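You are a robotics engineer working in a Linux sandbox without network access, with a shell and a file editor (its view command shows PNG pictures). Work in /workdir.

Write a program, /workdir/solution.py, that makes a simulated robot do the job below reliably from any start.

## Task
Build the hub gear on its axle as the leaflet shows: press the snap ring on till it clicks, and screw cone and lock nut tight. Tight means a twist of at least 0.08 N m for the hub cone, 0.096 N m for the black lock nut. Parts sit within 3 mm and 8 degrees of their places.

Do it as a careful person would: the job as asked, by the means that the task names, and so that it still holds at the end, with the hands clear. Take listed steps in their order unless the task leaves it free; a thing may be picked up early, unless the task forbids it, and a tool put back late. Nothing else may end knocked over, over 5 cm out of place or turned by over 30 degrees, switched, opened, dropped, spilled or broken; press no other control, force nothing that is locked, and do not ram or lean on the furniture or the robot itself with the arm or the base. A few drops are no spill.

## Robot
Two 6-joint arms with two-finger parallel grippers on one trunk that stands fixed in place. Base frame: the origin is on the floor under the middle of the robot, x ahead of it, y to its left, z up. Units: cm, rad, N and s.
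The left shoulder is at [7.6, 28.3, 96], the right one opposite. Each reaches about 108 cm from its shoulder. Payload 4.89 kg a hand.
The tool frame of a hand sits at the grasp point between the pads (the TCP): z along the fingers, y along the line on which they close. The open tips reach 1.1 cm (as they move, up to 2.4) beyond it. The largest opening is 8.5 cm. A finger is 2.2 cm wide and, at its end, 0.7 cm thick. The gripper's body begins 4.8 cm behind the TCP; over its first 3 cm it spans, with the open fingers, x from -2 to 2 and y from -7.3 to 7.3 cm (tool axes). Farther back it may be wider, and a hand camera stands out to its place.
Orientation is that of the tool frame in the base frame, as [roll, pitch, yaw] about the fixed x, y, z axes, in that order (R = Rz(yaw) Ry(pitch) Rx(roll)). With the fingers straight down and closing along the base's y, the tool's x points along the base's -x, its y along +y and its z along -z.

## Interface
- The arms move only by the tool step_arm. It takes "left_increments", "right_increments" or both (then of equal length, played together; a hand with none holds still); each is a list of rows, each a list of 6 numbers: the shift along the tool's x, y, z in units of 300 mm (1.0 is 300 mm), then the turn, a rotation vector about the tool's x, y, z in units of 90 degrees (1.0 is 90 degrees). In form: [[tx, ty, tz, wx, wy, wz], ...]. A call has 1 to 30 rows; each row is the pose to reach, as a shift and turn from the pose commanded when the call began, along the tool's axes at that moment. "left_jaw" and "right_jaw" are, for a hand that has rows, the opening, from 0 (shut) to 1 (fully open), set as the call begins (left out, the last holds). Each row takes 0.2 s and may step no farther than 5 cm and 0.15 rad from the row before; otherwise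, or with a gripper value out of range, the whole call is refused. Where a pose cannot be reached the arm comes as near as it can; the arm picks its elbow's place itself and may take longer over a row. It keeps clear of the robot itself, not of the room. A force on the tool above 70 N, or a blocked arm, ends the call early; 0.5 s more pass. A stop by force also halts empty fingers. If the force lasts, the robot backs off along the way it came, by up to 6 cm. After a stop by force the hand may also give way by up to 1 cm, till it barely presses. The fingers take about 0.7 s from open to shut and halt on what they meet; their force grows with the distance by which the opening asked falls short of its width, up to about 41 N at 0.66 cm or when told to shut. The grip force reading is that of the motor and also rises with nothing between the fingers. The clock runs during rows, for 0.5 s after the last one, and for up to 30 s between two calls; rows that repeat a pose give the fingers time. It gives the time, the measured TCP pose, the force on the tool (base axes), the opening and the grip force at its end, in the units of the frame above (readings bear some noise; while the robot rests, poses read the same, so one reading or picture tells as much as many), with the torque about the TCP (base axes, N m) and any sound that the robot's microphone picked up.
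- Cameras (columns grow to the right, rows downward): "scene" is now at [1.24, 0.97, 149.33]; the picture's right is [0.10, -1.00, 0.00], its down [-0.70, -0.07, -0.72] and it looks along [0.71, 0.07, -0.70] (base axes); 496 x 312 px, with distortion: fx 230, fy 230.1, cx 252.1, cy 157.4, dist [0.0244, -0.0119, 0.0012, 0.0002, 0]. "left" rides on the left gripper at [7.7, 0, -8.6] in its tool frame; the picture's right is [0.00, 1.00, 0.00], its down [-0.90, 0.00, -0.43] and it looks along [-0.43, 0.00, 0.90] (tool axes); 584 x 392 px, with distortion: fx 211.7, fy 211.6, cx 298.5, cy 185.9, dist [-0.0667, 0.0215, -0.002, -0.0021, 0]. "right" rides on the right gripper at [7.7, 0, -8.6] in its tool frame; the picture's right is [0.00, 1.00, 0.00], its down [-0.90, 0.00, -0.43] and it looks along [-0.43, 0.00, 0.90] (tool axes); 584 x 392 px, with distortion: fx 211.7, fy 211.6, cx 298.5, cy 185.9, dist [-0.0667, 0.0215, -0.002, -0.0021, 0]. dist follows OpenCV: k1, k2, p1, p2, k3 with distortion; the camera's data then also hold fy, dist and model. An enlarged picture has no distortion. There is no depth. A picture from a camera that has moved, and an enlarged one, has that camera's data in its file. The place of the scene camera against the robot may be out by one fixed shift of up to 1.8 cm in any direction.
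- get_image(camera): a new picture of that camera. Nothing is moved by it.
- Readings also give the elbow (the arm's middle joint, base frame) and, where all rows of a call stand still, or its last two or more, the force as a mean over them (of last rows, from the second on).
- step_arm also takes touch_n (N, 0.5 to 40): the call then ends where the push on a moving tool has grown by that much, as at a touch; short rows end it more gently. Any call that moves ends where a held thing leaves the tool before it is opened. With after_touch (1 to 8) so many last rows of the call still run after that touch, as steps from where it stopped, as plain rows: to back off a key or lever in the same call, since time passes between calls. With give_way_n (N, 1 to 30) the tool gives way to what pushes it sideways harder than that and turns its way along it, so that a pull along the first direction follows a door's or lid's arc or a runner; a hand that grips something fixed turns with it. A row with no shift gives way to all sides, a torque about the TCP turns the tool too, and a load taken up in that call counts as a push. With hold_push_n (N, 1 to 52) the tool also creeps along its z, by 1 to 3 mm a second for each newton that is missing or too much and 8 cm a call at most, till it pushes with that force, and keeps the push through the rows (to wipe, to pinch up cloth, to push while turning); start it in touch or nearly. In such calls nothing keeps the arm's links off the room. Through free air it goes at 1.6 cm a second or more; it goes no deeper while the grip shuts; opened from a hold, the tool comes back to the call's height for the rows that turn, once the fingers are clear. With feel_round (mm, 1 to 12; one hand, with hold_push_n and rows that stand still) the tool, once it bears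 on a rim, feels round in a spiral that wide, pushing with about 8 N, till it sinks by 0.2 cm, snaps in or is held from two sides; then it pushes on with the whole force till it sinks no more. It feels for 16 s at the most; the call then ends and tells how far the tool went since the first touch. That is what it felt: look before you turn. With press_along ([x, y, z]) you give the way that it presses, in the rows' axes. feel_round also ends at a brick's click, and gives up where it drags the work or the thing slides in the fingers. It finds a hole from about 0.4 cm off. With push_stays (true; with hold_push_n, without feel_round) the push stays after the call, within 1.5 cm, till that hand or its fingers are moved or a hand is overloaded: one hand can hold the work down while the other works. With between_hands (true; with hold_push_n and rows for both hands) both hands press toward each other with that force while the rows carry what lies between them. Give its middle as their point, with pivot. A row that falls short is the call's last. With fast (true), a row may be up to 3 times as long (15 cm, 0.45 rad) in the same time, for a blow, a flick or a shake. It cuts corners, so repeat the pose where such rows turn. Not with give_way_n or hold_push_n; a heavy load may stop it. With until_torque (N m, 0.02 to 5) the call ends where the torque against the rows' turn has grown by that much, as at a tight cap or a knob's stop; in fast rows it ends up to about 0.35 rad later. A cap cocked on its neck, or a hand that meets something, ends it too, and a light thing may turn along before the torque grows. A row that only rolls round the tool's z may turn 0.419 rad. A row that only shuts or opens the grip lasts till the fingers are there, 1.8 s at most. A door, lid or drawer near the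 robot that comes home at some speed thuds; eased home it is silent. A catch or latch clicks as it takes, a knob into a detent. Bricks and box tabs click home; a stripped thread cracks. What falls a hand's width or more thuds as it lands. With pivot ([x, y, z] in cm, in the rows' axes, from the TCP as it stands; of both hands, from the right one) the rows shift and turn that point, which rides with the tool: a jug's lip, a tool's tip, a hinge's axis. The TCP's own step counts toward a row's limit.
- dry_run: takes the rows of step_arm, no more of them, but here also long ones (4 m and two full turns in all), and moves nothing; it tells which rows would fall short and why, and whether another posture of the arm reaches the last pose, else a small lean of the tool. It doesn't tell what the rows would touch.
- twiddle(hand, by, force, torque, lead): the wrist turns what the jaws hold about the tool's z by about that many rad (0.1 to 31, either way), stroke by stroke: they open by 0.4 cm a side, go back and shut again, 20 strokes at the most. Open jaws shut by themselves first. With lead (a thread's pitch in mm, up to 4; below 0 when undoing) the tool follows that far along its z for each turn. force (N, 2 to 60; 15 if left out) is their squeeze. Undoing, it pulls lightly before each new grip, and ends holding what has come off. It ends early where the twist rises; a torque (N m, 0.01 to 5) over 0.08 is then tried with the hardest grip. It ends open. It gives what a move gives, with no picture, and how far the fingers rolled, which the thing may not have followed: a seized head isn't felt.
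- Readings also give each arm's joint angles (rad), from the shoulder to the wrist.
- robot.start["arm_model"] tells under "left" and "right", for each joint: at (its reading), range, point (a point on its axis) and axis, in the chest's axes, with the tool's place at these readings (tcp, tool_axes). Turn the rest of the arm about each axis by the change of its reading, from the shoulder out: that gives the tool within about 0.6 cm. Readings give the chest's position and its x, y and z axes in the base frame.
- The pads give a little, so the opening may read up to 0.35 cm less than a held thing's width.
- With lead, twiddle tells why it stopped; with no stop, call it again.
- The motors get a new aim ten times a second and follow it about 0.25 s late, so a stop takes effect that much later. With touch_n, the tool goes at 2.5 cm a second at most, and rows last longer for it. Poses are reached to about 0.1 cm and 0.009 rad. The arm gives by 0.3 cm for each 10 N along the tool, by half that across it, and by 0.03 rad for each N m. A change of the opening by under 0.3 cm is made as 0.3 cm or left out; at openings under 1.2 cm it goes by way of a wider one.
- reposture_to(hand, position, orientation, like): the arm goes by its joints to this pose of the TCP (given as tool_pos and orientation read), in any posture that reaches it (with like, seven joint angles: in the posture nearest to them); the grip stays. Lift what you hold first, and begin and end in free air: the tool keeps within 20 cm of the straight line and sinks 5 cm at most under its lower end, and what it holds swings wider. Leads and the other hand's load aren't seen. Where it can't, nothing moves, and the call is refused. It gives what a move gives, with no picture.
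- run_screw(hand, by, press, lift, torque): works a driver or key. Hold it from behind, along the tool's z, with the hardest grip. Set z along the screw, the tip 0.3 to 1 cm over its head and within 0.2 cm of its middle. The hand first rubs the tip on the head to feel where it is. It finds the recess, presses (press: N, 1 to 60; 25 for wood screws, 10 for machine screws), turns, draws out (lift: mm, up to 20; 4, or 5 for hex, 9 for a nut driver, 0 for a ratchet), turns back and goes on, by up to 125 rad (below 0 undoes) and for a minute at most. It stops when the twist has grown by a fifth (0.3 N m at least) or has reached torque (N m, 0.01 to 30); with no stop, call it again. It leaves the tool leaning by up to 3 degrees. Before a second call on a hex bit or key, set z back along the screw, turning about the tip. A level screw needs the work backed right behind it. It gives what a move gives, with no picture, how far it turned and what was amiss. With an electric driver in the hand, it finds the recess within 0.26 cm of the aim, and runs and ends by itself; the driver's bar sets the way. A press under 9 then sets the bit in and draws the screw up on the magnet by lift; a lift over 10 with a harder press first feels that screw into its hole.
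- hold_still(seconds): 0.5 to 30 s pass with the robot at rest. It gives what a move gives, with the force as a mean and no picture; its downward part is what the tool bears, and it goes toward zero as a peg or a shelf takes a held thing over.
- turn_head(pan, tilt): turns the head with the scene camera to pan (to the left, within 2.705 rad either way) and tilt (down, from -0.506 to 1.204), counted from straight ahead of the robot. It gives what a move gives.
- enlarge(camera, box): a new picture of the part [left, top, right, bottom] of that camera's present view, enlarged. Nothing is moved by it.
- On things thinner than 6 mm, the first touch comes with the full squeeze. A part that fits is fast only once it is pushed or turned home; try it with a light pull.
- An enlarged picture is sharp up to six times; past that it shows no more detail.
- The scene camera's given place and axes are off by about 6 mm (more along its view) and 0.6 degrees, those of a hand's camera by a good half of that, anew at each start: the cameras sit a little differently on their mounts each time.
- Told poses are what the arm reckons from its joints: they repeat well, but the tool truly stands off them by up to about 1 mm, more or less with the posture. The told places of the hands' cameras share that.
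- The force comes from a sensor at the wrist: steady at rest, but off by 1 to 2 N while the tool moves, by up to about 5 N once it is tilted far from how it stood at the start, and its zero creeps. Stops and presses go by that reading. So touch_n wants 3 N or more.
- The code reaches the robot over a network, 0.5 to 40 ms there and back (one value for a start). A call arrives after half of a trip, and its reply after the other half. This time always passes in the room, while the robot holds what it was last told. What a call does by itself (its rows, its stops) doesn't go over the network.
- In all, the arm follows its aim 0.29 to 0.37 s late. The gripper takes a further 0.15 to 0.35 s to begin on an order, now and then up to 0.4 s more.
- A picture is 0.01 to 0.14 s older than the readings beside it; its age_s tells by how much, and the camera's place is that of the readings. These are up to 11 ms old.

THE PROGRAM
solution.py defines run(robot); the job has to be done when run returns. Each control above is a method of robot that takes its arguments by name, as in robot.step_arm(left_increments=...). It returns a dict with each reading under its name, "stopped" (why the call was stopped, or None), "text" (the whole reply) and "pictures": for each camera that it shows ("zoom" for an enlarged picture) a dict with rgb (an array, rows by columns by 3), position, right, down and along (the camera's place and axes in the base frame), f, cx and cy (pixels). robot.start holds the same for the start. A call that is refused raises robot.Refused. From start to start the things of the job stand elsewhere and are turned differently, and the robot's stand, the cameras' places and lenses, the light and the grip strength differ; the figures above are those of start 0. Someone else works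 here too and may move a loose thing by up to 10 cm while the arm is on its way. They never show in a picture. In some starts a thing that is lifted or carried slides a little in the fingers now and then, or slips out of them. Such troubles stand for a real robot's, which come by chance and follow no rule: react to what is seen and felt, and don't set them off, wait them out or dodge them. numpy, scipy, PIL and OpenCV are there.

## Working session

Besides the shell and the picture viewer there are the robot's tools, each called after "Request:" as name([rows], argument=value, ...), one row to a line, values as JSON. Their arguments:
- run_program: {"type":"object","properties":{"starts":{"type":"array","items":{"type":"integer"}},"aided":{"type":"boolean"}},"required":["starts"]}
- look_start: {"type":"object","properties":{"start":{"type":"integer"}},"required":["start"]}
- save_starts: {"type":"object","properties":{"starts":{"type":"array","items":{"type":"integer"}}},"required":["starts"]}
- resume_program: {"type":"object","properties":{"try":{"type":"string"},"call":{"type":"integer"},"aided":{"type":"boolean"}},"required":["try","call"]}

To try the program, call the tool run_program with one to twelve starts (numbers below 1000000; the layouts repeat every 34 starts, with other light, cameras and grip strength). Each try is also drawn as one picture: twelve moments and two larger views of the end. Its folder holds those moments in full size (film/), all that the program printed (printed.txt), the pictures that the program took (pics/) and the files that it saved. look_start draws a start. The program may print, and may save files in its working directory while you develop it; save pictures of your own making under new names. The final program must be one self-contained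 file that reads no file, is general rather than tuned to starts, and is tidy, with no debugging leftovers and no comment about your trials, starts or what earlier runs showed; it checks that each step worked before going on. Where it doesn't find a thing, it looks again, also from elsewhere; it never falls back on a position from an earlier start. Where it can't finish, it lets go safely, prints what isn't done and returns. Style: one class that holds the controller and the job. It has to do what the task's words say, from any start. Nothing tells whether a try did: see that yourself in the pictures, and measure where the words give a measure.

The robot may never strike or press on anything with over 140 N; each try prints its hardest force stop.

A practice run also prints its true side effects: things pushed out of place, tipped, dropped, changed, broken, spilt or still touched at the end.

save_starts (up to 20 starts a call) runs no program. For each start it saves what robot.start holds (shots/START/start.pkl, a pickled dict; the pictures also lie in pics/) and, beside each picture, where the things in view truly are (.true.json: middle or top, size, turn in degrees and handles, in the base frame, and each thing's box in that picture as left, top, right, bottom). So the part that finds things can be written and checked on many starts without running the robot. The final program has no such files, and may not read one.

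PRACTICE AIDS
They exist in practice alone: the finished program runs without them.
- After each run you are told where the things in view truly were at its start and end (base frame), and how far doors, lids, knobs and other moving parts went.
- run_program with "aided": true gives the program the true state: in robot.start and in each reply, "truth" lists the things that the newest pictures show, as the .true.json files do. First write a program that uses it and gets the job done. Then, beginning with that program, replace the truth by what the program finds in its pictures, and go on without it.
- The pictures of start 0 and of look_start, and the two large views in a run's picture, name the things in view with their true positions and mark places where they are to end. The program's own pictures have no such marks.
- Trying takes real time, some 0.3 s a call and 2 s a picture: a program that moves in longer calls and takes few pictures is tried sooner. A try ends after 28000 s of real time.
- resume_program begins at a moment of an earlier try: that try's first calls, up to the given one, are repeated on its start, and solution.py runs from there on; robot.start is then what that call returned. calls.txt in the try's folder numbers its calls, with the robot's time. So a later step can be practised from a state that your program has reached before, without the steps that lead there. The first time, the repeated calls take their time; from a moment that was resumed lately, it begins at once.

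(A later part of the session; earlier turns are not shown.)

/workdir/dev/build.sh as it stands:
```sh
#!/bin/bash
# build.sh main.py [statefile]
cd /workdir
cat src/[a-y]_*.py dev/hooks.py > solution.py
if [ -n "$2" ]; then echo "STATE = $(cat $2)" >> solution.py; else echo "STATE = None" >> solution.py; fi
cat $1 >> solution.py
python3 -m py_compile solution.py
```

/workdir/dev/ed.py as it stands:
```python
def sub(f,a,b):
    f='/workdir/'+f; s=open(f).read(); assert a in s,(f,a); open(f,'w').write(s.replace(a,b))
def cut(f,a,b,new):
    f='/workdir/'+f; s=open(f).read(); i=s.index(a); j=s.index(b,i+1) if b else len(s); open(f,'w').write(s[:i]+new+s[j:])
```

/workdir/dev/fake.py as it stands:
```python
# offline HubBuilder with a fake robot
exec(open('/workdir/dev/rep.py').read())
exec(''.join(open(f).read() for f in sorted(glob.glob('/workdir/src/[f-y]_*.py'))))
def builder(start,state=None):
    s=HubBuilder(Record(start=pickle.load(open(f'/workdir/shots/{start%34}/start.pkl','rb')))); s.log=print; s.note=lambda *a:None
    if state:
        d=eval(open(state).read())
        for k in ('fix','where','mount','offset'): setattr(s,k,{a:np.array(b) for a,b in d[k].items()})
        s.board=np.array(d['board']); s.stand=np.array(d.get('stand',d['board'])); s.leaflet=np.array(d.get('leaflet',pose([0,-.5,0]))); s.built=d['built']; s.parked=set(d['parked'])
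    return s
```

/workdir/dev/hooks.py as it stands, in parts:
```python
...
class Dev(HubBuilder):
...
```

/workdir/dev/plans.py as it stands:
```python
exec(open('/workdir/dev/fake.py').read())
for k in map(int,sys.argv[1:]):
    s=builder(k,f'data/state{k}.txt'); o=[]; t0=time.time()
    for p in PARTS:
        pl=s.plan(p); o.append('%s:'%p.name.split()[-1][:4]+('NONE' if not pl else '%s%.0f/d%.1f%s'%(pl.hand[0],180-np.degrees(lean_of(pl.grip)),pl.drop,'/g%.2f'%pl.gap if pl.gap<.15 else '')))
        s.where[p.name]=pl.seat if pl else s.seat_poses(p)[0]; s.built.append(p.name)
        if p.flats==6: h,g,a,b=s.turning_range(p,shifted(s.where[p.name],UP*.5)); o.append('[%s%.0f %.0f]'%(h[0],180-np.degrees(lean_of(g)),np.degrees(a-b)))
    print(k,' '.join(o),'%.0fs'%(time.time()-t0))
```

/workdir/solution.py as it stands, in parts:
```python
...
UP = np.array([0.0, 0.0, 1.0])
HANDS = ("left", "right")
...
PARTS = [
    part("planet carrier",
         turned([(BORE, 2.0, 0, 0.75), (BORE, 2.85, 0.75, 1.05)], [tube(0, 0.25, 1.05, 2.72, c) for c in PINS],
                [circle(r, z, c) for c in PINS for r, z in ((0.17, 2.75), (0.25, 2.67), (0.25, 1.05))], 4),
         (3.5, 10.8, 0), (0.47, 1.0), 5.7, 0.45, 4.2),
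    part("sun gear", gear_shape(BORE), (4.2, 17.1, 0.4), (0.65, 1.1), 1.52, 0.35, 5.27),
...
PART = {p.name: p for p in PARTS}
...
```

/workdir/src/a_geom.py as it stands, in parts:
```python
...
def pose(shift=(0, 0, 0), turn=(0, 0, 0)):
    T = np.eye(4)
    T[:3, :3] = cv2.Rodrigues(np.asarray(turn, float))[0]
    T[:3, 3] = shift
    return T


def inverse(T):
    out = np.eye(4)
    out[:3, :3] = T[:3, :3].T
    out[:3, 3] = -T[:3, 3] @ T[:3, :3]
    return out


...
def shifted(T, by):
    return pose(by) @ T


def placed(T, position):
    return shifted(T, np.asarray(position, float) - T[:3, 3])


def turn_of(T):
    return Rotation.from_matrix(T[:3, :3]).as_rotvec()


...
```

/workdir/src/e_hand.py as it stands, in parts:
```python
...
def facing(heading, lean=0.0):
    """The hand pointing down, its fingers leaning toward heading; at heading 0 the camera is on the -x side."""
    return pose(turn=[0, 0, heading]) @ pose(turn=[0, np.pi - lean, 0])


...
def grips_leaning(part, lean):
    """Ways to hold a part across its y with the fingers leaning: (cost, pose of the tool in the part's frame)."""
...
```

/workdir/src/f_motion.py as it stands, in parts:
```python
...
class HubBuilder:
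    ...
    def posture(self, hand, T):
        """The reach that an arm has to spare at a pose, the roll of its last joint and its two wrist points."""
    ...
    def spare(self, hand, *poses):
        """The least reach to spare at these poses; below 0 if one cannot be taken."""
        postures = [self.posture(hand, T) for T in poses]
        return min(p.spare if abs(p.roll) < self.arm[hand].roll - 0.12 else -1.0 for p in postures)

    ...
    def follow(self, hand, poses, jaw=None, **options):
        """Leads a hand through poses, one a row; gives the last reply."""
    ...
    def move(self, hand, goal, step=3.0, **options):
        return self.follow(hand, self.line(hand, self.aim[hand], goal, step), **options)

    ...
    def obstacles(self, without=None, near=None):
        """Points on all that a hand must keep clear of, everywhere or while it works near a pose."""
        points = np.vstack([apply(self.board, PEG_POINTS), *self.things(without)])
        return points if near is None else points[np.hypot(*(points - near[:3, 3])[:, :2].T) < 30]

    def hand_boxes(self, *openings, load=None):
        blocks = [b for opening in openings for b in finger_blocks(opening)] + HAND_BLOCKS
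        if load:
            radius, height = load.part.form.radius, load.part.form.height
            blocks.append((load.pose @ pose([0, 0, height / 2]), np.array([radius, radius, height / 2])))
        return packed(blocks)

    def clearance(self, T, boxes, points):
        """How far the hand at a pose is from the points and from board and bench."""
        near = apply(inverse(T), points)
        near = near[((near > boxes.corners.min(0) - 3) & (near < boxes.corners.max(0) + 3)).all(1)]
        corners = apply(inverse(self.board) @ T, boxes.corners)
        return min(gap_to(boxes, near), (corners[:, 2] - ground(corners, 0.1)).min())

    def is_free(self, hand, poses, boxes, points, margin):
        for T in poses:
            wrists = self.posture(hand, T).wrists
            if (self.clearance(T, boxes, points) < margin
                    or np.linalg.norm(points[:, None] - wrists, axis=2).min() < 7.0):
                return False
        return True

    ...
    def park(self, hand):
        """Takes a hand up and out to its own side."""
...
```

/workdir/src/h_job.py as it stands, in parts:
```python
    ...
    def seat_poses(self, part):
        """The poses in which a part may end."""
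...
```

```bash
cd /workdir; cat > dev/t.py <<'EOF'
exec(open('/workdir/dev/fake.py').read())
s=builder(1,'data/state1.txt')
for p in PARTS[:-2]:
    s.where[p.name]=s.seat_poses(p)[0]; s.built.append(p.name)
part=PART['hub cone']; T=shifted(s.where[part.name],UP*.5)
points, boxes = s.obstacles(part.name, T), s.hand_boxes(part.width + 0.9)
grip=next(grips_leaning(part,0))[1]
print(grip, s.stand[:3,3])
for hand in HANDS:
  for yaw in np.radians(np.arange(0,-360,-30)):
    tool=pose(T[:3,3],UP*yaw)@grip
    print(hand,np.degrees(yaw).round(),s.spare(hand,tool,shifted(tool,UP*2.5)),s.posture(hand,tool).roll,s.clearance(shifted(tool,UP*.3),boxes,points),s.is_free(hand,[shifted(tool,UP*.3)],boxes,points,.05))
print(s.arm)
EOF
python3 dev/t.py; cat dev/off.py; cat dev/exp4.py
```

```text
[[-1.     0.     0.    -0.   ]
 [ 0.     1.     0.     0.   ]
 [-0.     0.    -1.     3.145]
 [ 0.     0.     0.     1.   ]] [84.064 -6.537 75.215]
left 0.0 -11.324026563053522 -0.40993576474080984 0.7611120753907858 True
left -30.0 -11.324026563053522 0.11366301085748898 0.7603414533520052 True
left -60.0 -11.324026563053522 0.6372617864557878 0.7611120753907841 True
left -90.0 -11.324026563053522 1.1608605620540868 0.7603414533519981 True
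left -120.0 -11.324026563053522 1.6844593376523855 0.7611120753907841 True
left -150.0 -11.324026563053522 2.2080581132506847 0.7603414533519981 True
left -180.0 -11.324026563053522 2.7316568888489834 0.7611120753907858 True
left -210.0 -1.0 -3.027929642732304 0.7603414533520052 True
left -240.0 -11.324026563053522 -2.504330867134006 0.7611120753907983 True
left -270.0 -11.324026563053522 -1.9807320915357067 0.7603414533519981 True
left -300.0 -11.324026563053522 -1.4571333159374074 0.7611120753908125 True
left -330.0 -11.324026563053522 -0.9335345403391092 0.7603414533519981 True
right 0.0 -5.231758380828623 0.26944158588265726 0.7611120753907858 True
right -30.0 -5.231758380828623 0.793040361480956 0.7603414533520052 True
right -60.0 -5.231758380828623 1.316639137079255 0.7611120753907841 True
right -90.0 -5.231758380828623 1.8402379126775539 0.7603414533519981 True
right -120.0 -5.231758380828623 2.3638366882758524 0.7611120753907841 True
right -150.0 -5.231758380828623 2.8874354638741515 0.7603414533519981 True
right -180.0 -5.231758380828623 -2.872151067707136 0.7611120753907858 True
right -210.0 -5.231758380828623 -2.348552292108837 0.7603414533520052 True
right -240.0 -5.231758380828623 -1.8249535165105388 0.7611120753907983 True
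right -270.0 -5.231758380828623 -1.3013547409122395 0.7603414533519981 True
right -300.0 -5.231758380828623 -0.7777559653139404 0.7611120753908125 True
right -330.0 -5.231758380828623 -0.25415718971564216 0.7603414533519981 True
{'left': namespace(base=array([ 5.98, 42.  , 95.98]), span=np.float64(81.70450353396471), wrist=np.float64(0.002632999999998553), side=np.float64(-13.394733999999998), tool=np.float64(24.195289000000002), roll=3.05433), 'right': namespace(base=array([  5.98, -42.  ,  95.98]), span=np.float64(81.69483749391273), wrist=np.float64(0.0038340000000027796), side=np.float64(13.398332000000002), tool=np.float64(24.204276), roll=3.05433)}
import glob,json,sys,os,time
for f in sorted(glob.glob('/workdir/src/[a-e]_*.py')): exec(compile(open(f).read(),f,'exec'))
np.set_printoptions(suppress=True,linewidth=170,precision=3)
def load(p,fix=np.eye(4)):
    d=json.load(open(p+'.json')); d['rgb']=cv2.imread(p+'.png')[:,:,::-1]
    v=make_view(d,fix,np.zeros(3)); v.meta=d; v.name=p.split('/')[-1]; return v
def draw(v,items,edges=False,scale=1,crop=None):
    im=cv2.resize(np.ascontiguousarray(v.rgb[:,:,::-1]),None,fx=scale,fy=scale,interpolation=cv2.INTER_CUBIC)
    P=lambda p:tuple(np.rint((p+.5)*scale-.5).astype(int))
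    if edges:
        for p in v.points: cv2.circle(im,P(p),0,(255,255,0),-1)
    for form,T in items:
        _,uv,an=outline(v,form,inverse(v.camera)@T); _,ok=nearest_edges(v,uv,an,1.5)
        for p,o in zip(uv,ok): cv2.circle(im,P(p),1 if scale>1 else 0,(0,255,0) if o else (0,0,255),-1)
    if crop:
        form,T=items[0]; m=apply(T,[0,0,form.height/2]); c=project(v,m)
        r=1.25*np.hypot(form.radius,form.height/2)*v.f/apply(inverse(v.camera),m)[2]
        k=crop/(2*r)
        im=cv2.warpAffine(np.ascontiguousarray(v.rgb[:,:,::-1]),np.array([[k,0,crop/2-k*c[0]],[0,k,crop/2-k*c[1]]]),(crop,crop),flags=cv2.INTER_LINEAR)
        for form,T in items:
            _,uv,an=outline(v,form,inverse(v.camera)@T); _,ok=nearest_edges(v,uv,an,1.5)
            for p,o in zip(uv,ok):
                q=np.rint((p-c)*k+crop/2).astype(int); cv2.rectangle(im,tuple(q),tuple(q+(crop>250)),(0,255,0) if o else (0,0,255),-1)
    return im
def tile(ims,cols,out='/workdir/pics/m.png',labels=None):
    H=max(i.shape[0] for i in ims);W=max(i.shape[1] for i in ims); rows=(len(ims)+cols-1)//cols
    o=np.zeros((rows*H,cols*W,3),np.uint8)
    for k,i in enumerate(ims):
        o[k//cols*H:k//cols*H+i.shape[0],k%cols*W:k%cols*W+i.shape[1]]=i
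        if labels: cv2.putText(o,labels[k],(k%cols*W+2,k//cols*H+12),0,0.42,(0,255,255),1,cv2.LINE_AA)
    cv2.imwrite(out,o)
def ortho(v,T,half,size=440,grid=None,halfy=None):
    """plane z=0 of frame T; x up the page is T's x, right is -y"""
    hy=halfy or half; k=size/(2*half); W=int(2*hy*k)
    a,b=np.meshgrid(hy-(np.arange(W)+.5)/k,half-(np.arange(size)+.5)/k)
    uv=project(v,apply(T,np.stack([b,a,0*a],-1))).astype(np.float32)
    g=cv2.remap(np.ascontiguousarray(v.rgb[:,:,::-1]),uv[...,0],uv[...,1],cv2.INTER_LINEAR)
    g=(255*(g/255.)**.75).astype(np.uint8)
    if grid:
        for t in np.arange(-int(hy/grid),int(hy/grid)+1)*grid:
            u=min(W-1,int((hy-t)*k)); g[::5,u]=(255,255,0); cv2.putText(g,'%g'%round(t,2),(u-8,size-3),0,.35,(255,255,255))
        for t in np.arange(-int(half/grid),int(half/grid)+1)*grid:
            u=min(size-1,int((half-t)*k)); g[u,::5]=(255,255,0); cv2.putText(g,'%g'%round(t,2),(0,u+4),0,.35,(255,255,255))
    return g
def tri(obs):
    A=np.zeros((3,3));b=np.zeros(3)
    for v,uv in obs:
        d=unit(v.camera[:3,:3]@np.r_[(np.array(uv)-v.centre)/v.f,1]); M=np.eye(3)-np.outer(d,d); A+=M; b+=M@v.camera[:3,3]
    return np.linalg.solve(A,b)
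import pickle
def loadp(f):
    d=pickle.load(open(f,'rb')); rgb=cv2.imdecode(d['png'],1); pts,an=find_edges(rgb)
    v=Record(rgb=rgb,f=d['f'],centre=d['centre'],size=np.array(rgb.shape[1::-1]),told=d['told'],camera=d['camera'],points=pts,angles=an,blind=cv2.imdecode(d['blind'],0),screens=[(Record(**a),t) for a,t in d['screens']],trees={},maps={},name=os.path.basename(f)[:-4],meta=d)
    return v,(Record(**d['form']) if d['form'] else None),d['T']

def run(robot):
    s = Dev(robot); h = 'right'
    try:
        s.restore(STATE); s.where['snap ring'] = s.board @ PART['snap ring'].seat
        def z(): return apply(inverse(s.board), s.tool(h)[:3, 3])
        def st(): return z(), s.force(h), s.reading[h + '_wrist_torque'], s.opening(h), s.reading[h + '_grip_force'], s.reading[h + '_joint angles'][-1]
        def screw(p, tq):
            r = s.follow(h, [s.aim[h]] * 2, hold_push_n=5); s.log('push', *st(), s.truth(p))
            s.set_jaw(h, 2.4); s.log('open', *st(), s.truth(p))
            hold = s.held[h].pose
            for k in range(7):
                G = placed(s.tool(h) @ hold, [*axle, (s.tool(h) @ hold)[2, 3]])
                v = s.look(h, G[:3, 3] + UP, 2); v.screens = [(AXLE, placed(s.board, [*axle, s.board[2, 3]]))]
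                m, T = max((settle([v], p.form, G @ pose([0, 0, dz], UP * a), [.03, .03, .5, 0, 0, .2], reaches=(20, 20, 12, 12) + WIDE) for a in np.arange(4) * np.pi / 12 for dz in (-.15, .15)), key=lambda f: f[0])
                s.note(p.name, v, p.form, T, m, (inverse(s.board) @ T)[:3, 3], np.degrees(yaw_of(T)), s.truth(p))
                if k and ('twist' in r['text'] or 'torque' in str(r['stopped'])) and 'no stop' not in r['text']: break
                if k == 0:
                    s.move(h, placed(facing(np.arctan2(-s.aim[h][1, 0], -s.aim[h][0, 0])), [*axle, s.aim[h][2, 3]])); s.log('centred', *st())
                r = s.order('twiddle', hand=h, by=3.14 if k < 2 else 6.28, lead=1.5, torque=tq); s.aim[h] = s.tool(h)
                s.log('twiddled', *st(), s.truth(p), {k: v for k, v in r.items() if not k.startswith(('left', 'right', 'chest', 'truth', 'text', 'head'))})
        p = PART['hub cone']; axle = apply(s.board, [.066, -.05, 0])[:2]
        screw(p, 0.13)
        s.release(p, h, s.board @ p.seat); s.snapshot('cone')
        for p in PARTS[-2:]:
            plan = s.plan(p, s.where[p.name]); h = plan.hand
            s.take(p, plan); seat = s.lower(p, plan)
            if p.flats:
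                r = s.move(h, shifted(s.aim[h], -UP * 1.7), step=.4, touch_n=7); s.log('down', *st())
                screw(p, 0.15)
            s.release(p, h, seat); s.snapshot(p.name)
        for d in ((-1, -.3, 1), (-.3, -1, 1), (0, 1, 1)):
            s.view_from(h, apply(s.board, UP * 11), d, 11); v = s.look(h, apply(s.board, UP * 11), 2.2); s.note('end', v, p.form, seat, 0, s.truth(p), s.truth(PARTS[-2]), s.truth(PARTS[-3]))
        s.park(h)
    except Exception:
        s.log(traceback.format_exc())
```

```bash
cd /workdir; cat > dev/t.py <<'EOF'
exec(open('/workdir/dev/fake.py').read())
for k in range(20):
    s=builder(k); print(k,[ (round(a.span,2),round(a.wrist,2),round(a.side,2),round(a.tool,2),a.base) for a in s.arm.values()])
for k in (0,1):
    m=builder(k).robot.start['arm_model']['right']
    print(np.c_[m['point'],m['axis'],m['at'],m['range']]); print(m['tcp'],m['tool_axes'])
EOF
python3 dev/t.py; grep -n "wrist" dev/h_job_old.py dev/base.py | head; ls runs; grep -n "def arm_sizes" -A10 runs/007_start11/*.py | head -30
```

```text
0 [(np.float64(81.7), np.float64(0.0), np.float64(-13.4), np.float64(24.21), array([ 6.01, 42.  , 96.01])), (np.float64(81.7), np.float64(0.0), np.float64(13.4), np.float64(24.21), array([  6.01, -42.  ,  96.01]))]
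1 [(np.float64(81.7), np.float64(0.0), np.float64(-13.39), np.float64(24.2), array([ 5.98, 42.  , 95.98])), (np.float64(81.69), np.float64(0.0), np.float64(13.4), np.float64(24.2), array([  5.98, -42.  ,  95.98]))]
2 [(np.float64(81.69), np.float64(0.01), np.float64(-13.4), np.float64(24.2), array([ 6.01, 42.  , 96.  ])), (np.float64(81.7), np.float64(0.0), np.float64(13.4), np.float64(24.21), array([  6.01, -42.  ,  96.  ]))]
3 [(np.float64(81.69), np.float64(0.0), np.float64(-13.4), np.float64(24.2), array([ 6.  , 42.  , 96.01])), (np.float64(81.69), np.float64(0.0), np.float64(13.4), np.float64(24.2), array([  6.  , -42.  ,  96.01]))]
4 [(np.float64(81.7), np.float64(0.0), np.float64(-13.4), np.float64(24.2), array([ 6.01, 41.99, 95.99])), (np.float64(81.7), np.float64(0.0), np.float64(13.4), np.float64(24.2), array([  6.01, -42.01,  95.99]))]
5 [(np.float64(81.69), np.float64(0.0), np.float64(-13.4), np.float64(24.2), array([ 6., 42., 96.])), (np.float64(81.7), np.float64(0.0), np.float64(13.4), np.float64(24.21), array([  6., -42.,  96.]))]
6 [(np.float64(81.7), np.float64(0.0), np.float64(-13.4), np.float64(24.2), array([ 6.  , 41.99, 95.98])), (np.float64(81.69), np.float64(0.0), np.float64(13.4), np.float64(24.21), array([  6.  , -42.01,  95.98]))]
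7 [(np.float64(81.71), np.float64(0.0), np.float64(-13.4), np.float64(24.21), array([ 5.98, 42.01, 95.99])), (np.float64(81.7), np.float64(0.0), np.float64(13.4), np.float64(24.21), array([  5.98, -41.99,  95.99]))]
8 [(np.float64(81.71), np.float64(0.0), np.float64(-13.4), np.float64(24.2), array([ 5.99, 41.99, 95.99])), (np.float64(81.7), np.float64(0.0), np.float64(13.4), np.float64(24.21), array([  5.99, -42.01,  95.99]))]
9 [(np.float64(81.7), np.float64(0.0), np.float64(-13.39), np.float64(24.21), array([ 6.01, 42.01, 96.01])), (np.float64(81.7), np.float64(0.0), np.float64(13.4), np.float64(24.2), array([  6.01, -41.99,  96.01]))]
10 [(np.float64(81.7), np.float64(0.0), np.float64(-13.4), np.float64(24.2), array([ 5.99, 42.  , 96.  ])), (np.float64(81.71), np.float64(0.0), np.float64(13.4), np.float64(24.2), array([  5.99, -42.  ,  96.  ]))]
11 [(np.float64(81.69), np.float64(0.0), np.float64(-13.4), np.float64(24.2), array([ 6.01, 42.  , 96.02])), (np.float64(81.7), np.float64(0.0), np.float64(13.4), np.float64(24.2), array([  6.01, -42.  ,  96.02]))]
12 [(np.float64(81.7), np.float64(0.0), np.float64(-13.4), np.float64(24.2), array([ 6.01, 42.  , 96.  ])), (np.float64(81.71), np.float64(0.0), np.float64(13.4), np.float64(24.2), array([  6.01, -42.  ,  96.  ]))]
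13 [(np.float64(81.69), np.float64(0.0), np.float64(-13.4), np.float64(24.2), array([ 6.  , 42.  , 95.99])), (np.float64(81.7), np.float64(0.0), np.float64(13.4), np.float64(24.2), array([  6.  , -42.  ,  95.99]))]
14 [(np.float64(81.7), np.float64(0.0), np.float64(-13.4), np.float64(24.21), array([ 5.99, 42.01, 95.99])), (np.float64(81.7), np.float64(0.01), np.float64(13.41), np.float64(24.2), array([  5.99, -41.99,  95.99]))]
15 [(np.float64(81.69), np.float64(0.0), np.float64(-13.4), np.float64(24.2), array([ 6.  , 41.99, 96.  ])), (np.float64(81.7), np.float64(0.0), np.float64(13.39), np.float64(24.2), array([  6.  , -42.01,  96.  ]))]
16 [(np.float64(81.7), np.float64(0.0), np.float64(-13.4), np.float64(24.2), array([ 5.99, 42.01, 95.99])), (np.float64(81.7), np.float64(0.0), np.float64(13.4), np.float64(24.21), array([  5.99, -41.99,  95.99]))]
17 [(np.float64(81.69), np.float64(0.0), np.float64(-13.4), np.float64(24.21), array([ 6.01, 41.99, 96.01])), (np.float64(81.7), np.float64(0.01), np.float64(13.4), np.float64(24.21), array([  6.01, -42.01,  96.01]))]
18 [(np.float64(81.71), np.float64(0.0), np.float64(-13.4), np.float64(24.2), array([ 6.01, 42.02, 96.  ])), (np.float64(81.71), np.float64(0.0), np.float64(13.4), np.float64(24.2), array([  6.01, -41.98,  96.  ]))]
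19 [(np.float64(81.7), np.float64(0.01), np.float64(-13.4), np.float64(24.2), array([ 6.02, 41.99, 96.  ])), (np.float64(81.7), np.float64(0.01), np.float64(13.4), np.float64(24.21), array([  6.02, -42.01,  96.  ]))]
[[  6.    -42.      0.      0.      0.      1.      0.229  -2.967   2.967]
 [  2.87  -28.56    0.     -0.227   0.974   0.      0.067  -1.658   1.955]
 [  2.87  -28.56    0.      0.      0.      0.      0.      0.      0.   ]
 [  8.61  -40.67   42.41   -0.227   0.974   0.      1.622   0.035   2.862]
 [ 46.52  -31.84   37.81    0.227  -0.974   0.      1.688  -1.152   4.765]
 [ 43.64  -19.47   37.81   -0.974  -0.227   0.      1.571  -2.967   2.967]
 [ 53.37  -17.2    27.8    -0.      0.     -1.      0.23   -3.054   3.054]]
[53.37, -17.2, 13.6] [[-1.0, 0.0009, 0.0002], [0.0009, 1.0, 0.0], [-0.0002, 0.0, -1.0]]
[[  6.    -42.      0.      0.      0.      1.     -0.044  -2.967   2.967]
 [  6.6   -28.21    0.      0.044   0.999   0.      0.157  -1.658   1.955]
 [  6.6   -28.21    0.      0.      0.      0.      0.      0.      0.   ]
 [ 12.65  -41.59   41.98    0.044   0.999   0.      1.705   0.035   2.862]
 [ 50.17  -43.23   30.75   -0.044  -0.999   0.      1.863  -1.152   4.765]
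 [ 50.72  -30.54   30.75   -0.999   0.044  -0.001   1.573  -2.967   2.967]
 [ 60.73  -31.     20.76    0.001  -0.003  -1.     -0.047  -3.054   3.054]]
[60.74, -31.04, 6.56] [[-1.0, -0.0032, -0.0013], [-0.0032, 1.0, -0.0025], [0.0013, -0.0025, -1.0]]
003_start0
004_start18
005_start11
006_start11
007_start11
008_start11
009_start11
010_start11
011_start11
012_start11
013_start0
013_start1
013_start2
013_start3
013_start4
013_start5
013_start6
013_start7
013_start8
013_start9
602:    def arm_sizes(self, model):
603-        points, axis = np.array(model["point"]), np.array(model["axis"][1])
604-        upper, lower, wrist = (np.linalg.norm(np.cross(points[b] - points[a], axis))
605-                               for a, b in ((1, 3), (3, 4), (4, 5)))
606-        tool_z = np.array(model["tool_axes"])[2]
607-        length = (np.array(model["tcp"]) - points[5]) @ tool_z
608-        return Record(base=points[0] + self.reading["chest position"], span=upper + lower, wrist=wrist,
609-                      side=(points[5] - points[0]) @ axis, tool=length, roll=model["range"][6][1])
610-
611-    def posture(self, hand, T):
612-        """The reach that an arm has to spare at a pose, the roll of its last joint and its two wrist points."""
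```

```bash
cd /workdir; grep -h -A1 -B1 "twiddle\|push\|centred" runs/011_start11/log.txt runs/012_start11/log.txt | cut -c1-420 | head -60
```

```text
[458 817s 33r] push [ 0.01  -0.071 15.95 ] [-1.3 -0.2  5.9] [-0.05, -0.01, 0.0] 1.6 50.9 0.372 TRUE [-0.29 -0.07] z [12.9 14.2] yaw 60 tilt 1
[459 818s 71r]    >> step_arm ['heard: thud']
--
[461 820s 73r]    >> step_arm ['heard: thud, thud, thud']
[461 820s 73r] centred [ 0.073 -0.106 15.65 ] [0.  0.9 0.3] [-0.14, 0.0, 0.0] 2.4 0.0 0.374
[462 822s 74r]    >> twiddle ['fingers rolled: 0.0', 'strokes: 0', 'stopped: the jaws are shut, and hold nothing']
[462 822s 74r] twiddled [ 0.073 -0.106 15.65 ] [-0.5  0.9  0.3] [-0.13, -0.07, 0.0] 0.0 40.4 0.374 TRUE [-14.69  40.22] z [-75.2 -73.9] yaw -77 tilt 0 {'stopped': 'the jaws are shut, and hold nothing', 'clock': 822.1, 'fingers rolled': 0.0, 'strokes': 0, 'pictures': {}}
[463 822s 75r] 002_hub_cone 0.024 [ 0.066 -0.049 12.028] 5.957 TRUE [-14.69  40.22] z [-75.2 -73.9] yaw -77 tilt 0
[464 824s 77r]    >> twiddle ['fingers rolled: 0.0', 'strokes: 0', 'stopped: the jaws are shut, and hold nothing']
[464 824s 77r] twiddled [ 0.073 -0.106 15.65 ] [-0.3  0.9  0.2] [-0.13, -0.03, 0.01] 0.0 40.6 0.374 TRUE [-14.69  40.22] z [-75.2 -73.9] yaw -77 tilt 0 {'stopped': 'the jaws are shut, and hold nothing', 'clock': 824.5, 'fingers rolled': 0.0, 'strokes': 0, 'pictures': {}}
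[465 824s 77r] 003_hub_cone 0.014 [ 0.064 -0.049 12.317] -4.948 TRUE [-14.69  40.22] z [-75.2 -73.9] yaw -77 tilt 0
[466 827s 79r]    >> twiddle ['fingers rolled: 0.0', 'strokes: 0', 'stopped: the jaws are shut, and hold nothing']
[466 827s 79r] twiddled [ 0.073 -0.106 15.65 ] [-0.2  0.8  0.5] [-0.11, -0.03, 0.0] 0.0 40.5 0.374 TRUE [-14.69  40.22] z [-75.2 -73.9] yaw -77 tilt 0 {'stopped': 'the jaws are shut, and hold nothing', 'clock': 826.9, 'fingers rolled': 0.0, 'strokes': 0, 'pictures': {}}
[467 827s 79r] 004_hub_cone 0.034 [ 0.065 -0.053 12.532] 10.036 TRUE [-14.69  40.22] z [-75.2 -73.9] yaw -77 tilt 0
[468 829s 81r]    >> twiddle ['fingers rolled: 0.0', 'strokes: 0', 'stopped: the jaws are shut, and hold nothing']
[468 829s 81r] twiddled [ 0.073 -0.106 15.65 ] [0.  0.8 0.3] [-0.12, 0.0, 0.0] 0.0 40.1 0.374 TRUE [-14.69  40.22] z [-75.2 -73.9] yaw -77 tilt 0 {'stopped': 'the jaws are shut, and hold nothing', 'clock': 829.3, 'fingers rolled': 0.0, 'strokes': 0, 'pictures': {}}
[469 829s 82r] 005_hub_cone 0.036 [ 0.066 -0.054 12.543] 25.04 TRUE [-14.69  40.22] z [-75.2 -73.9] yaw -77 tilt 0
[470 832s 84r]    >> twiddle ['fingers rolled: 0.0', 'strokes: 0', 'stopped: the jaws are shut, and hold nothing']
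[470 832s 84r] twiddled [ 0.073 -0.106 15.65 ] [-0.2  0.8  0.3] [-0.12, -0.02, 0.0] 0.0 39.7 0.374 TRUE [-14.69  40.22] z [-75.2 -73.9] yaw -77 tilt 0 {'stopped': 'the jaws are shut, and hold nothing', 'clock': 831.7, 'fingers rolled': 0.0, 'strokes': 0, 'pictures': {}}
[471 832s 84r] 006_hub_cone 0.036 [ 0.066 -0.054 12.545] 25.039 TRUE [-14.69  40.22] z [-75.2 -73.9] yaw -77 tilt 0
[472 834s 86r]    >> twiddle ['fingers rolled: 0.0', 'strokes: 0', 'stopped: the jaws are shut, and hold nothing']
[472 834s 86r] twiddled [ 0.073 -0.106 15.65 ] [-0.6  0.6  0.2] [-0.09, -0.07, 0.0] 0.0 40.6 0.374 TRUE [-14.69  40.22] z [-75.2 -73.9] yaw -77 tilt 0 {'stopped': 'the jaws are shut, and hold nothing', 'clock': 834.1, 'fingers rolled': 0.0, 'strokes': 0, 'pictures': {}}
[473 834s 86r] 007_hub_cone 0.016 [ 0.064 -0.052 12.477] 25.048 TRUE [-14.69  40.22] z [-75.2 -73.9] yaw -77 tilt 0
[474 836s 88r]    >> twiddle ['fingers rolled: 0.0', 'strokes: 0', 'stopped: the jaws are shut, and hold nothing']
[474 836s 88r] twiddled [ 0.073 -0.106 15.65 ] [-0.3  1.   0.5] [-0.13, -0.05, 0.0] 0.0 40.1 0.374 TRUE [-14.69  40.22] z [-75.2 -73.9] yaw -77 tilt 0 {'stopped': 'the jaws are shut, and hold nothing', 'clock': 836.5, 'fingers rolled': 0.0, 'strokes': 0, 'pictures': {}}
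[475 838s 89r] released 2.0 [-0.3  0.9  0.2] None
--
[506 887s 197r] down [-0.154 -0.035 15.22 ] [-0.4  0.6  0.7] [-0.09, -0.05, 0.0] 1.6 51.1 0.382
[507 888s 228r] push [-0.154 -0.035 15.22 ] [-1.3  0.3  6. ] [-0.1, -0.1, 0.01] 1.6 51.0 0.382 
[508 890s 254r] open [-0.154 -0.035 15.22 ] [-0.6  0.6 -0.2] [-0.09, -0.08, 0.02] 2.4 0.1 0.382 
[509 890s 255r] 016_lock_nut 0.279 [ 0.064 -0.022 12.456] -7.852 
[510 891s 256r] centred [ 0.096 -0.134 14.92 ] [-0.1  0.3  0.4] [-0.05, 0.0, -0.01] 2.4 0.0 0.368
[511 912s 477r]    >> twiddle ['fingers rolled: 2.269', 'strokes: 2', 'stopped: the grip shut on nothing']
[511 912s 477r] twiddled [ 0.084 -0.115 14.6  ] [-0.7  0.9  0.5] [-0.09, -0.04, -0.03] 0.92 51.0 -0.497  {'stopped': 'the grip shut on nothing', 'clock': 912.1, 'fingers rolled': 2.269, 'strokes': 2, 'pictures': {}}
[512 912s 478r] 017_lock_nut 0.234 [ 0.051 -0.053 11.852] 36.216 
[513 924s 726r]    >> twiddle ['fingers rolled: 0.017', 'strokes: 2', 'stopped: the twist at the wrist rose to the torque asked for']
[513 924s 726r] twiddled [ 0.073 -0.106 14.6  ] [-0.6  0.7  0.3] [-0.08, -0.09, 0.0] 1.6 0.1 -0.384  {'stopped': 'the twist at the wrist rose to the torque asked for', 'clock': 924.4, 'fingers rolled': 0.017, 'strokes': 2, 'pictures': {}}
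[514 924s 727r] 018_lock_nut 0.178 [ 0.079 -0.042 12.154] 72.864 
```

```bash
cd /workdir; cat > dev/t.py <<'EOF'
exec(open('/workdir/dev/ed.py').read())
cut('src/f_motion.py','        upper, lower, wrist = (','        tool_z =','''        upper, lower = (np.linalg.norm(np.cross(points[b] - points[a], axis)) for a, b in ((1, 3), (3, 4)))
        wrist = abs((points[6] - points[5]) @ model["axis"][5])
''')
EOF
python3 dev/t.py; python3 dev/plans.py 0 1 2 3 4 6 7 8 9; cat runs/011_start11/printed.txt | tail -30 | cut -c1-300; ls runs/011_start11 | head -50
```

```text
0 carr:l5/d0.2 gear:l5/d1.5 1:l10/d0.0 2:l0/d0.0 3:l0/d0.0 4:l5/d0.0 plat:l5/d0.0 ring:l5/d0.0 clut:l5/d0.0 spri:l5/d0.0 coll:l5/d0.0 ring:r5/d0.0 cage:r5/d0.7 driv:r30/d0.0 spro:l5/d0.0 ring:r5/d0.0 cone:l5/d0.0 [l0 330] wash:l5/d0.0 nut:r10/d0.0 [l0 330] 33s
1 carr:l10/d0.2 gear:l10/d1.5 1:r0/d0.0 2:l5/d0.0 3:r0/d0.0 4:l16/d0.0 plat:r0/d0.0 ring:l30/d0.0 clut:l10/d0.0 spri:r0/d0.0 coll:l10/d0.0 ring:r0/d0.0 cage:r0/d0.7 driv:r16/d0.0 spro:r0/d0.0 ring:r0/d0.0 cone:r0/d0.0 [r0 330] wash:r0/d0.0 nut:r0/d0.0 [r0 330] 43s
2 carr:l0/d0.2 gear:l0/d1.5 1:l0/d0.0 2:l0/d0.0 3:l0/d0.0 4:l5/d0.0 plat:l0/d0.0 ring:l0/d0.0 clut:l0/d0.0 spri:l0/d0.0 coll:l0/d0.0 ring:l5/d0.0 cage:r10/d0.7 driv:r37/d0.0 spro:l0/d0.0 ring:l5/d0.0 cone:r10/d0.0 [l0 330] wash:l0/d0.0 nut:l10/d0.0 [l0 330] 27s
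3 carr:l0/d0.2 gear:l0/d1.5 1:l0/d0.0 2:l0/d0.0 3:l0/d0.0 4:l5/d0.0 plat:l0/d0.0 ring:l0/d0.0 clut:l0/d0.0 spri:l0/d0.0 coll:l0/d0.0 ring:l10/d0.0 cage:r16/d0.7 driv:r23/d0.0 spro:l0/d0.0 ring:l10/d0.0 cone:r23/d0.0 [l0 330] wash:l5/d0.0 nut:l16/d0.1 [l0 330] 23s
4 carr:l0/d0.2 gear:l0/d1.5 1:l0/d0.0 2:l0/d0.0 3:l0/d0.0 4:l5/d0.0 plat:l0/d0.0 ring:l0/d0.0 clut:l0/d0.0 spri:l0/d0.0 coll:l0/d0.0 ring:l0/d0.0 cage:l0/d0.7 driv:l5/d0.0 spro:l0/d0.0 ring:l0/d0.0 cone:l0/d0.0 [l0 330] wash:l0/d0.0 nut:l0/d0.0 [l0 330] 43s
6 carr:l0/d0.2 gear:l0/d1.5 1:l5/d0.0 2:l0/d0.0 3:l0/d0.0 4:l5/d0.0 plat:l0/d0.0 ring:l0/d0.0 clut:l0/d0.0 spri:NONE coll:l0/d0.0 ring:l16/d0.0 cage:l30/d0.7 driv:r37/d0.0 spro:l0/d0.0 ring:l10/d0.0 cone:l0/d0.0 [l0 320] wash:l0/d0.0 nut:l10/d0.0 [l0 320] 23s
7 carr:l37/d0.0 gear:r10/d1.5 1:r0/d0.0 2:r0/d0.0 3:r0/d0.0 4:r5/d0.0 plat:r0/d0.0 ring:r23/d0.0 clut:r0/d0.0 spri:r5/d0.0 coll:r5/d0.0 ring:r0/d0.0 cage:r0/d0.7 driv:r0/d0.0 spro:r0/d0.0 ring:r0/d0.0 cone:r23/d0.0 [r0 330] wash:r0/d0.0 nut:r0/d0.0 [r0 330] 46s
8 carr:r0/d0.2 gear:r10/d1.5 1:r0/d0.0 2:r0/d0.0 3:r0/d0.0 4:r5/d0.0 plat:r0/d0.0 ring:l37/d0.0 clut:r0/d0.0 spri:l23/d0.0 coll:r5/d0.0 ring:r0/d0.0 cage:r0/d0.7 driv:r0/d0.0 spro:r0/d0.0 ring:r0/d0.0 cone:r37/d0.0/g0.15 [r0 320] wash:r0/d0.0 nut:r0/d0.0 [r0 320] 46s
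9 carr:l0/d0.2 gear:l0/d1.5 1:l5/d0.0 2:l0/d0.0 3:l0/d0.0 4:l5/d0.0 plat:l0/d0.0 ring:l23/d0.0 clut:l0/d0.0 spri:l0/d0.0 coll:l0/d0.0 ring:l0/d0.0 cage:l30/d0.7 driv:r30/d0.0 spro:l0/d0.0 ring:l10/d0.0 cone:l0/d0.0 [l0 320] wash:l0/d0.0 nut:l10/d0.0 [l0 320] 19s
001_snap.pkl
002_pre.pkl
003_held_hub_cone.pkl
004_held_hub_cone.pkl
005_guide_axle.pkl
006_cone.pkl
calls.txt
film
film.png
log.txt
pics
printed.txt
replies.txt
solution.py
state_455.txt
state_457.txt
```

```bash
cd /workdir; cat > dev/exp6.py <<'EOF'

def run(robot):
    s = Dev(robot); h = 'left'
    try:
        s.park(h)
        for z, lean in ((92, 0), (84, 0), (92, .1)):
            T = placed(facing(0, lean), [80, 70, z])
            def at(sp):
                G = T
                for _ in range(6):
                    p = s.posture(h, G); G = shifted(G, p.outward * (p.spare - sp))
                return G
            s.move(h, at(4))
            sps = np.arange(3, -1, -.2)
            steps = [inverse(s.aim[h]) @ at(x) for x in sps]
            r = robot.dry_run(left_increments=[np.r_[G[:3, 3] / 30, turn_of(G) / (np.pi / 2)].tolist() for G in steps]); print(sps.round(1), r['text'][:900])
            for sp in (3, 2, 1.5, 1, .7, .5, .3, .15, 0, -.2):
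                t = s.reading['clock']; r = s.follow(h, [at(sp)] * 2); print(sp, (s.tool(h) - at(sp))[:3, 3], np.degrees(turn_of(s.tool(h) @ inverse(at(sp)))), s.reading[h + '_joint angles'][3], r['stopped'], round(s.reading['clock'] - t, 1))
            s.follow(h, [at(1), at(3), at(5)])
    except Exception:
        print(traceback.format_exc())
EOF
dev/build.sh dev/exp6.py
```

```text
(no output)
```

Request:
run_program(starts=[1], aided=true)

```text
start 1: the program ran to its end; ended at 47 s after 40 calls; force stops 0; side effects: none; picture: runs/014_start1/film.png
truly, at the start (base frame, cm): planet carrier middle [89.3, 3.6, 76.6], turned -100.0 degrees; sun gear middle [91.1, 9.7, 76.1], turned -100.0 degrees; planet gear middle [75.3, 3.3, 76.1], turned -100.0 degrees; planet gear middle [76.2, 8.2, 76.1], turned -100.0 degrees; planet gear middle [77.1, 13.1, 76.1], turned -100.0 degrees; planet gear middle [77.9, 18.0, 76.1], turned -100.0 degrees; carrier plate middle [82.0, 4.1, 76.4], turned -100.0 degrees; gear ring middle [97.8, 18.7, 75.9], turned -162.0 degrees; clutch middle [83.8, 11.2, 76.2], turned -100.0 degrees; clutch spring middle [76.4, -3.2, 75.9], turned -100.0 degrees; spring collar middle [81.5, 22.8, 76.2], turned -100.0 degrees; ball ring middle [85.4, -17.3, 75.9], turned -100.0 degrees; ball cage middle [84.2, -26.0, 76.3], turned -100.0 degrees; driver middle [87.6, -37.4, 75.9], turned -73.0 degrees; hub sprocket middle [75.1, -16.7, 76.1], turned -100.0 degrees; lock washer middle [68.9, -27.1, 76.2], turned -100.0 degrees
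truly, at the end (base frame, cm): planet carrier middle [89.3, 3.6, 76.6], turned -100.0 degrees; sun gear middle [91.1, 9.7, 76.1], turned -100.0 degrees; planet gear middle [75.3, 3.3, 76.1], turned -100.0 degrees; planet gear middle [76.2, 8.2, 76.1], turned -100.0 degrees; planet gear middle [77.1, 13.1, 76.1], turned -100.0 degrees; planet gear middle [77.9, 18.0, 76.1], turned -100.0 degrees; carrier plate middle [82.0, 4.1, 76.4], turned -100.0 degrees; gear ring middle [97.8, 18.7, 75.9], turned -162.0 degrees; clutch middle [83.8, 11.2, 76.2], turned -100.0 degrees; clutch spring middle [76.4, -3.2, 75.9], turned -100.0 degrees; spring collar middle [81.5, 22.8, 76.2], turned -100.0 degrees; ball ring middle [85.4, -17.3, 75.9], turned -100.0 degrees; ball cage middle [84.2, -26.0, 76.3], turned -100.0 degrees; driver middle [87.6, -37.4, 75.9], turned -73.0 degrees; hub sprocket middle [75.1, -16.7, 76.1], turned -100.0 degrees; lock washer middle [68.9, -27.1, 76.2], turned -100.0 degrees
-0.206] 0.452 None 1.0
1.5 [-0.047 -0.064  0.01 ] [-0.092 -0.172 -0.206] 0.4 None 1.0
1 [-0.012  0.054  0.   ] [-0.091 -0.114 -0.206] 0.318 None 1.1
0.7 [-0.049  0.007  0.04 ] [-0.092 -0.172 -0.206] 0.284 None 1.0
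0.5 [-0.047 -0.008  0.   ] [-0.091 -0.114 -0.206] 0.243 None 1.0
0.3 [-0.035 -0.023 -0.01 ] [-0.092 -0.172 -0.206] 0.195 None 1.0
0.15 [-0.069 -0.011 -0.02 ] [-0.092 -0.172 -0.206] 0.161 None 1.0
0 [-0.082  0.04  -0.01 ] [-0.092 -0.172 -0.206] 0.113 None 1.1
-0.2 [-0.14  -0.064 -0.03 ] [-0.092 -0.172 -0.206] 0.065 None 1.1
[ 3.   2.8  2.6  2.4  2.2  2.   1.8  1.6  1.4  1.2  1.   0.8  0.6  0.4  0.2 -0.  -0.2 -0.4 -0.6 -0.8] left hand would fall short: row 18, 19, 20 (row 18: joint 3 at its end (1 is at the shoulder); short by 0.3 cm and 0.0 rad; no clear posture reaches the last pose from here; it does with the tool turned by [0.367, -0.367, 0.0] rad about the base axes)
3 [-0.034 -0.003  0.03 ] [-0.092  0.286  0.263] 0.534 None 1.0
2 [-0.046 -0.026  0.01 ] [-0.092  0.286  0.263] 0.435 None 1.0
1.5 [-0.062  0.047  0.   ] [-0.092  0.286  0.263] 0.372 None 1.1
1 [-0.048 -0.019  0.   ] [-0.034  0.229 -0.206] 0.309 None 1.0
0.7 [0.03  0.047 0.03 ] [-0.034  0.229 -0.206] 0.241 None 1.0
0.5 [-0.034  0.024 -0.06 ] [-0.034  0.229 -0.206] 0.211 None 1.0
0.3 [ 0.011  0.002 -0.02 ] [-0.034  0.229 -0.206] 0.152 None 1.0
0.15 [-0.039  0.015  0.02 ] [-0.034  0.229 -0.206] 0.105 None 1.1
0 [-0.07  -0.002  0.01 ] [-0.034  0.115 -0.206] 0.052 None 1.0
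-0.2 [-0.144  0.005 -0.05 ] [ 0.091 -0.115 -0.206] 0.021 None 1.2
[ 3.   2.8  2.6  2.4  2.2  2.   1.8  1.6  1.4  1.2  1.   0.8  0.6  0.4  0.2 -0.  -0.2 -0.4 -0.6 -0.8] left hand would fall short: row 19, 20 (row 19: joint 3 at its end (1 is at the shoulder); short by 0.4 cm and 0.0 rad; no clear posture reaches the last pose from here; it does with the tool turned by [0.367, -0.367, 0.035] rad about the base axes)
3 [ 0.009 -0.004 -0.02 ] [0.205 0.115 0.226] 0.545 None 1.0
2 [-0.031 -0.001  0.04 ] [0.205 0.115 0.226] 0.447 None 1.0
1.5 [-0.05   0.001 -0.01 ] [0.205 0.    0.226] 0.393 None 1.0
1 [0.    0.032 0.02 ] [0.091 0.115 0.215] 0.312 None 1.1
0.7 [-0.054 -0.039  0.   ] [0.205 0.058 0.226] 0.278 None 1.0
0.5 [-0.019 -0.066  0.01 ] [0.205 0.058 0.226] 0.237 None 1.0
0.3 [-0.005  0.017  0.01 ] [0.205 0.058 0.226] 0.176 None 1.0
0.15 [-0.027  0.027  0.03 ] [0.205 0.058 0.226] 0.138 None 1.1
0 [-0.039 -0.034 -0.01 ] [0.205 0.058 0.226] 0.089 None 1.1
-0.2 [-0.154 -0.041 -0.03 ] [ 0.205 -0.057  0.226] 0.042 None 1.2
```

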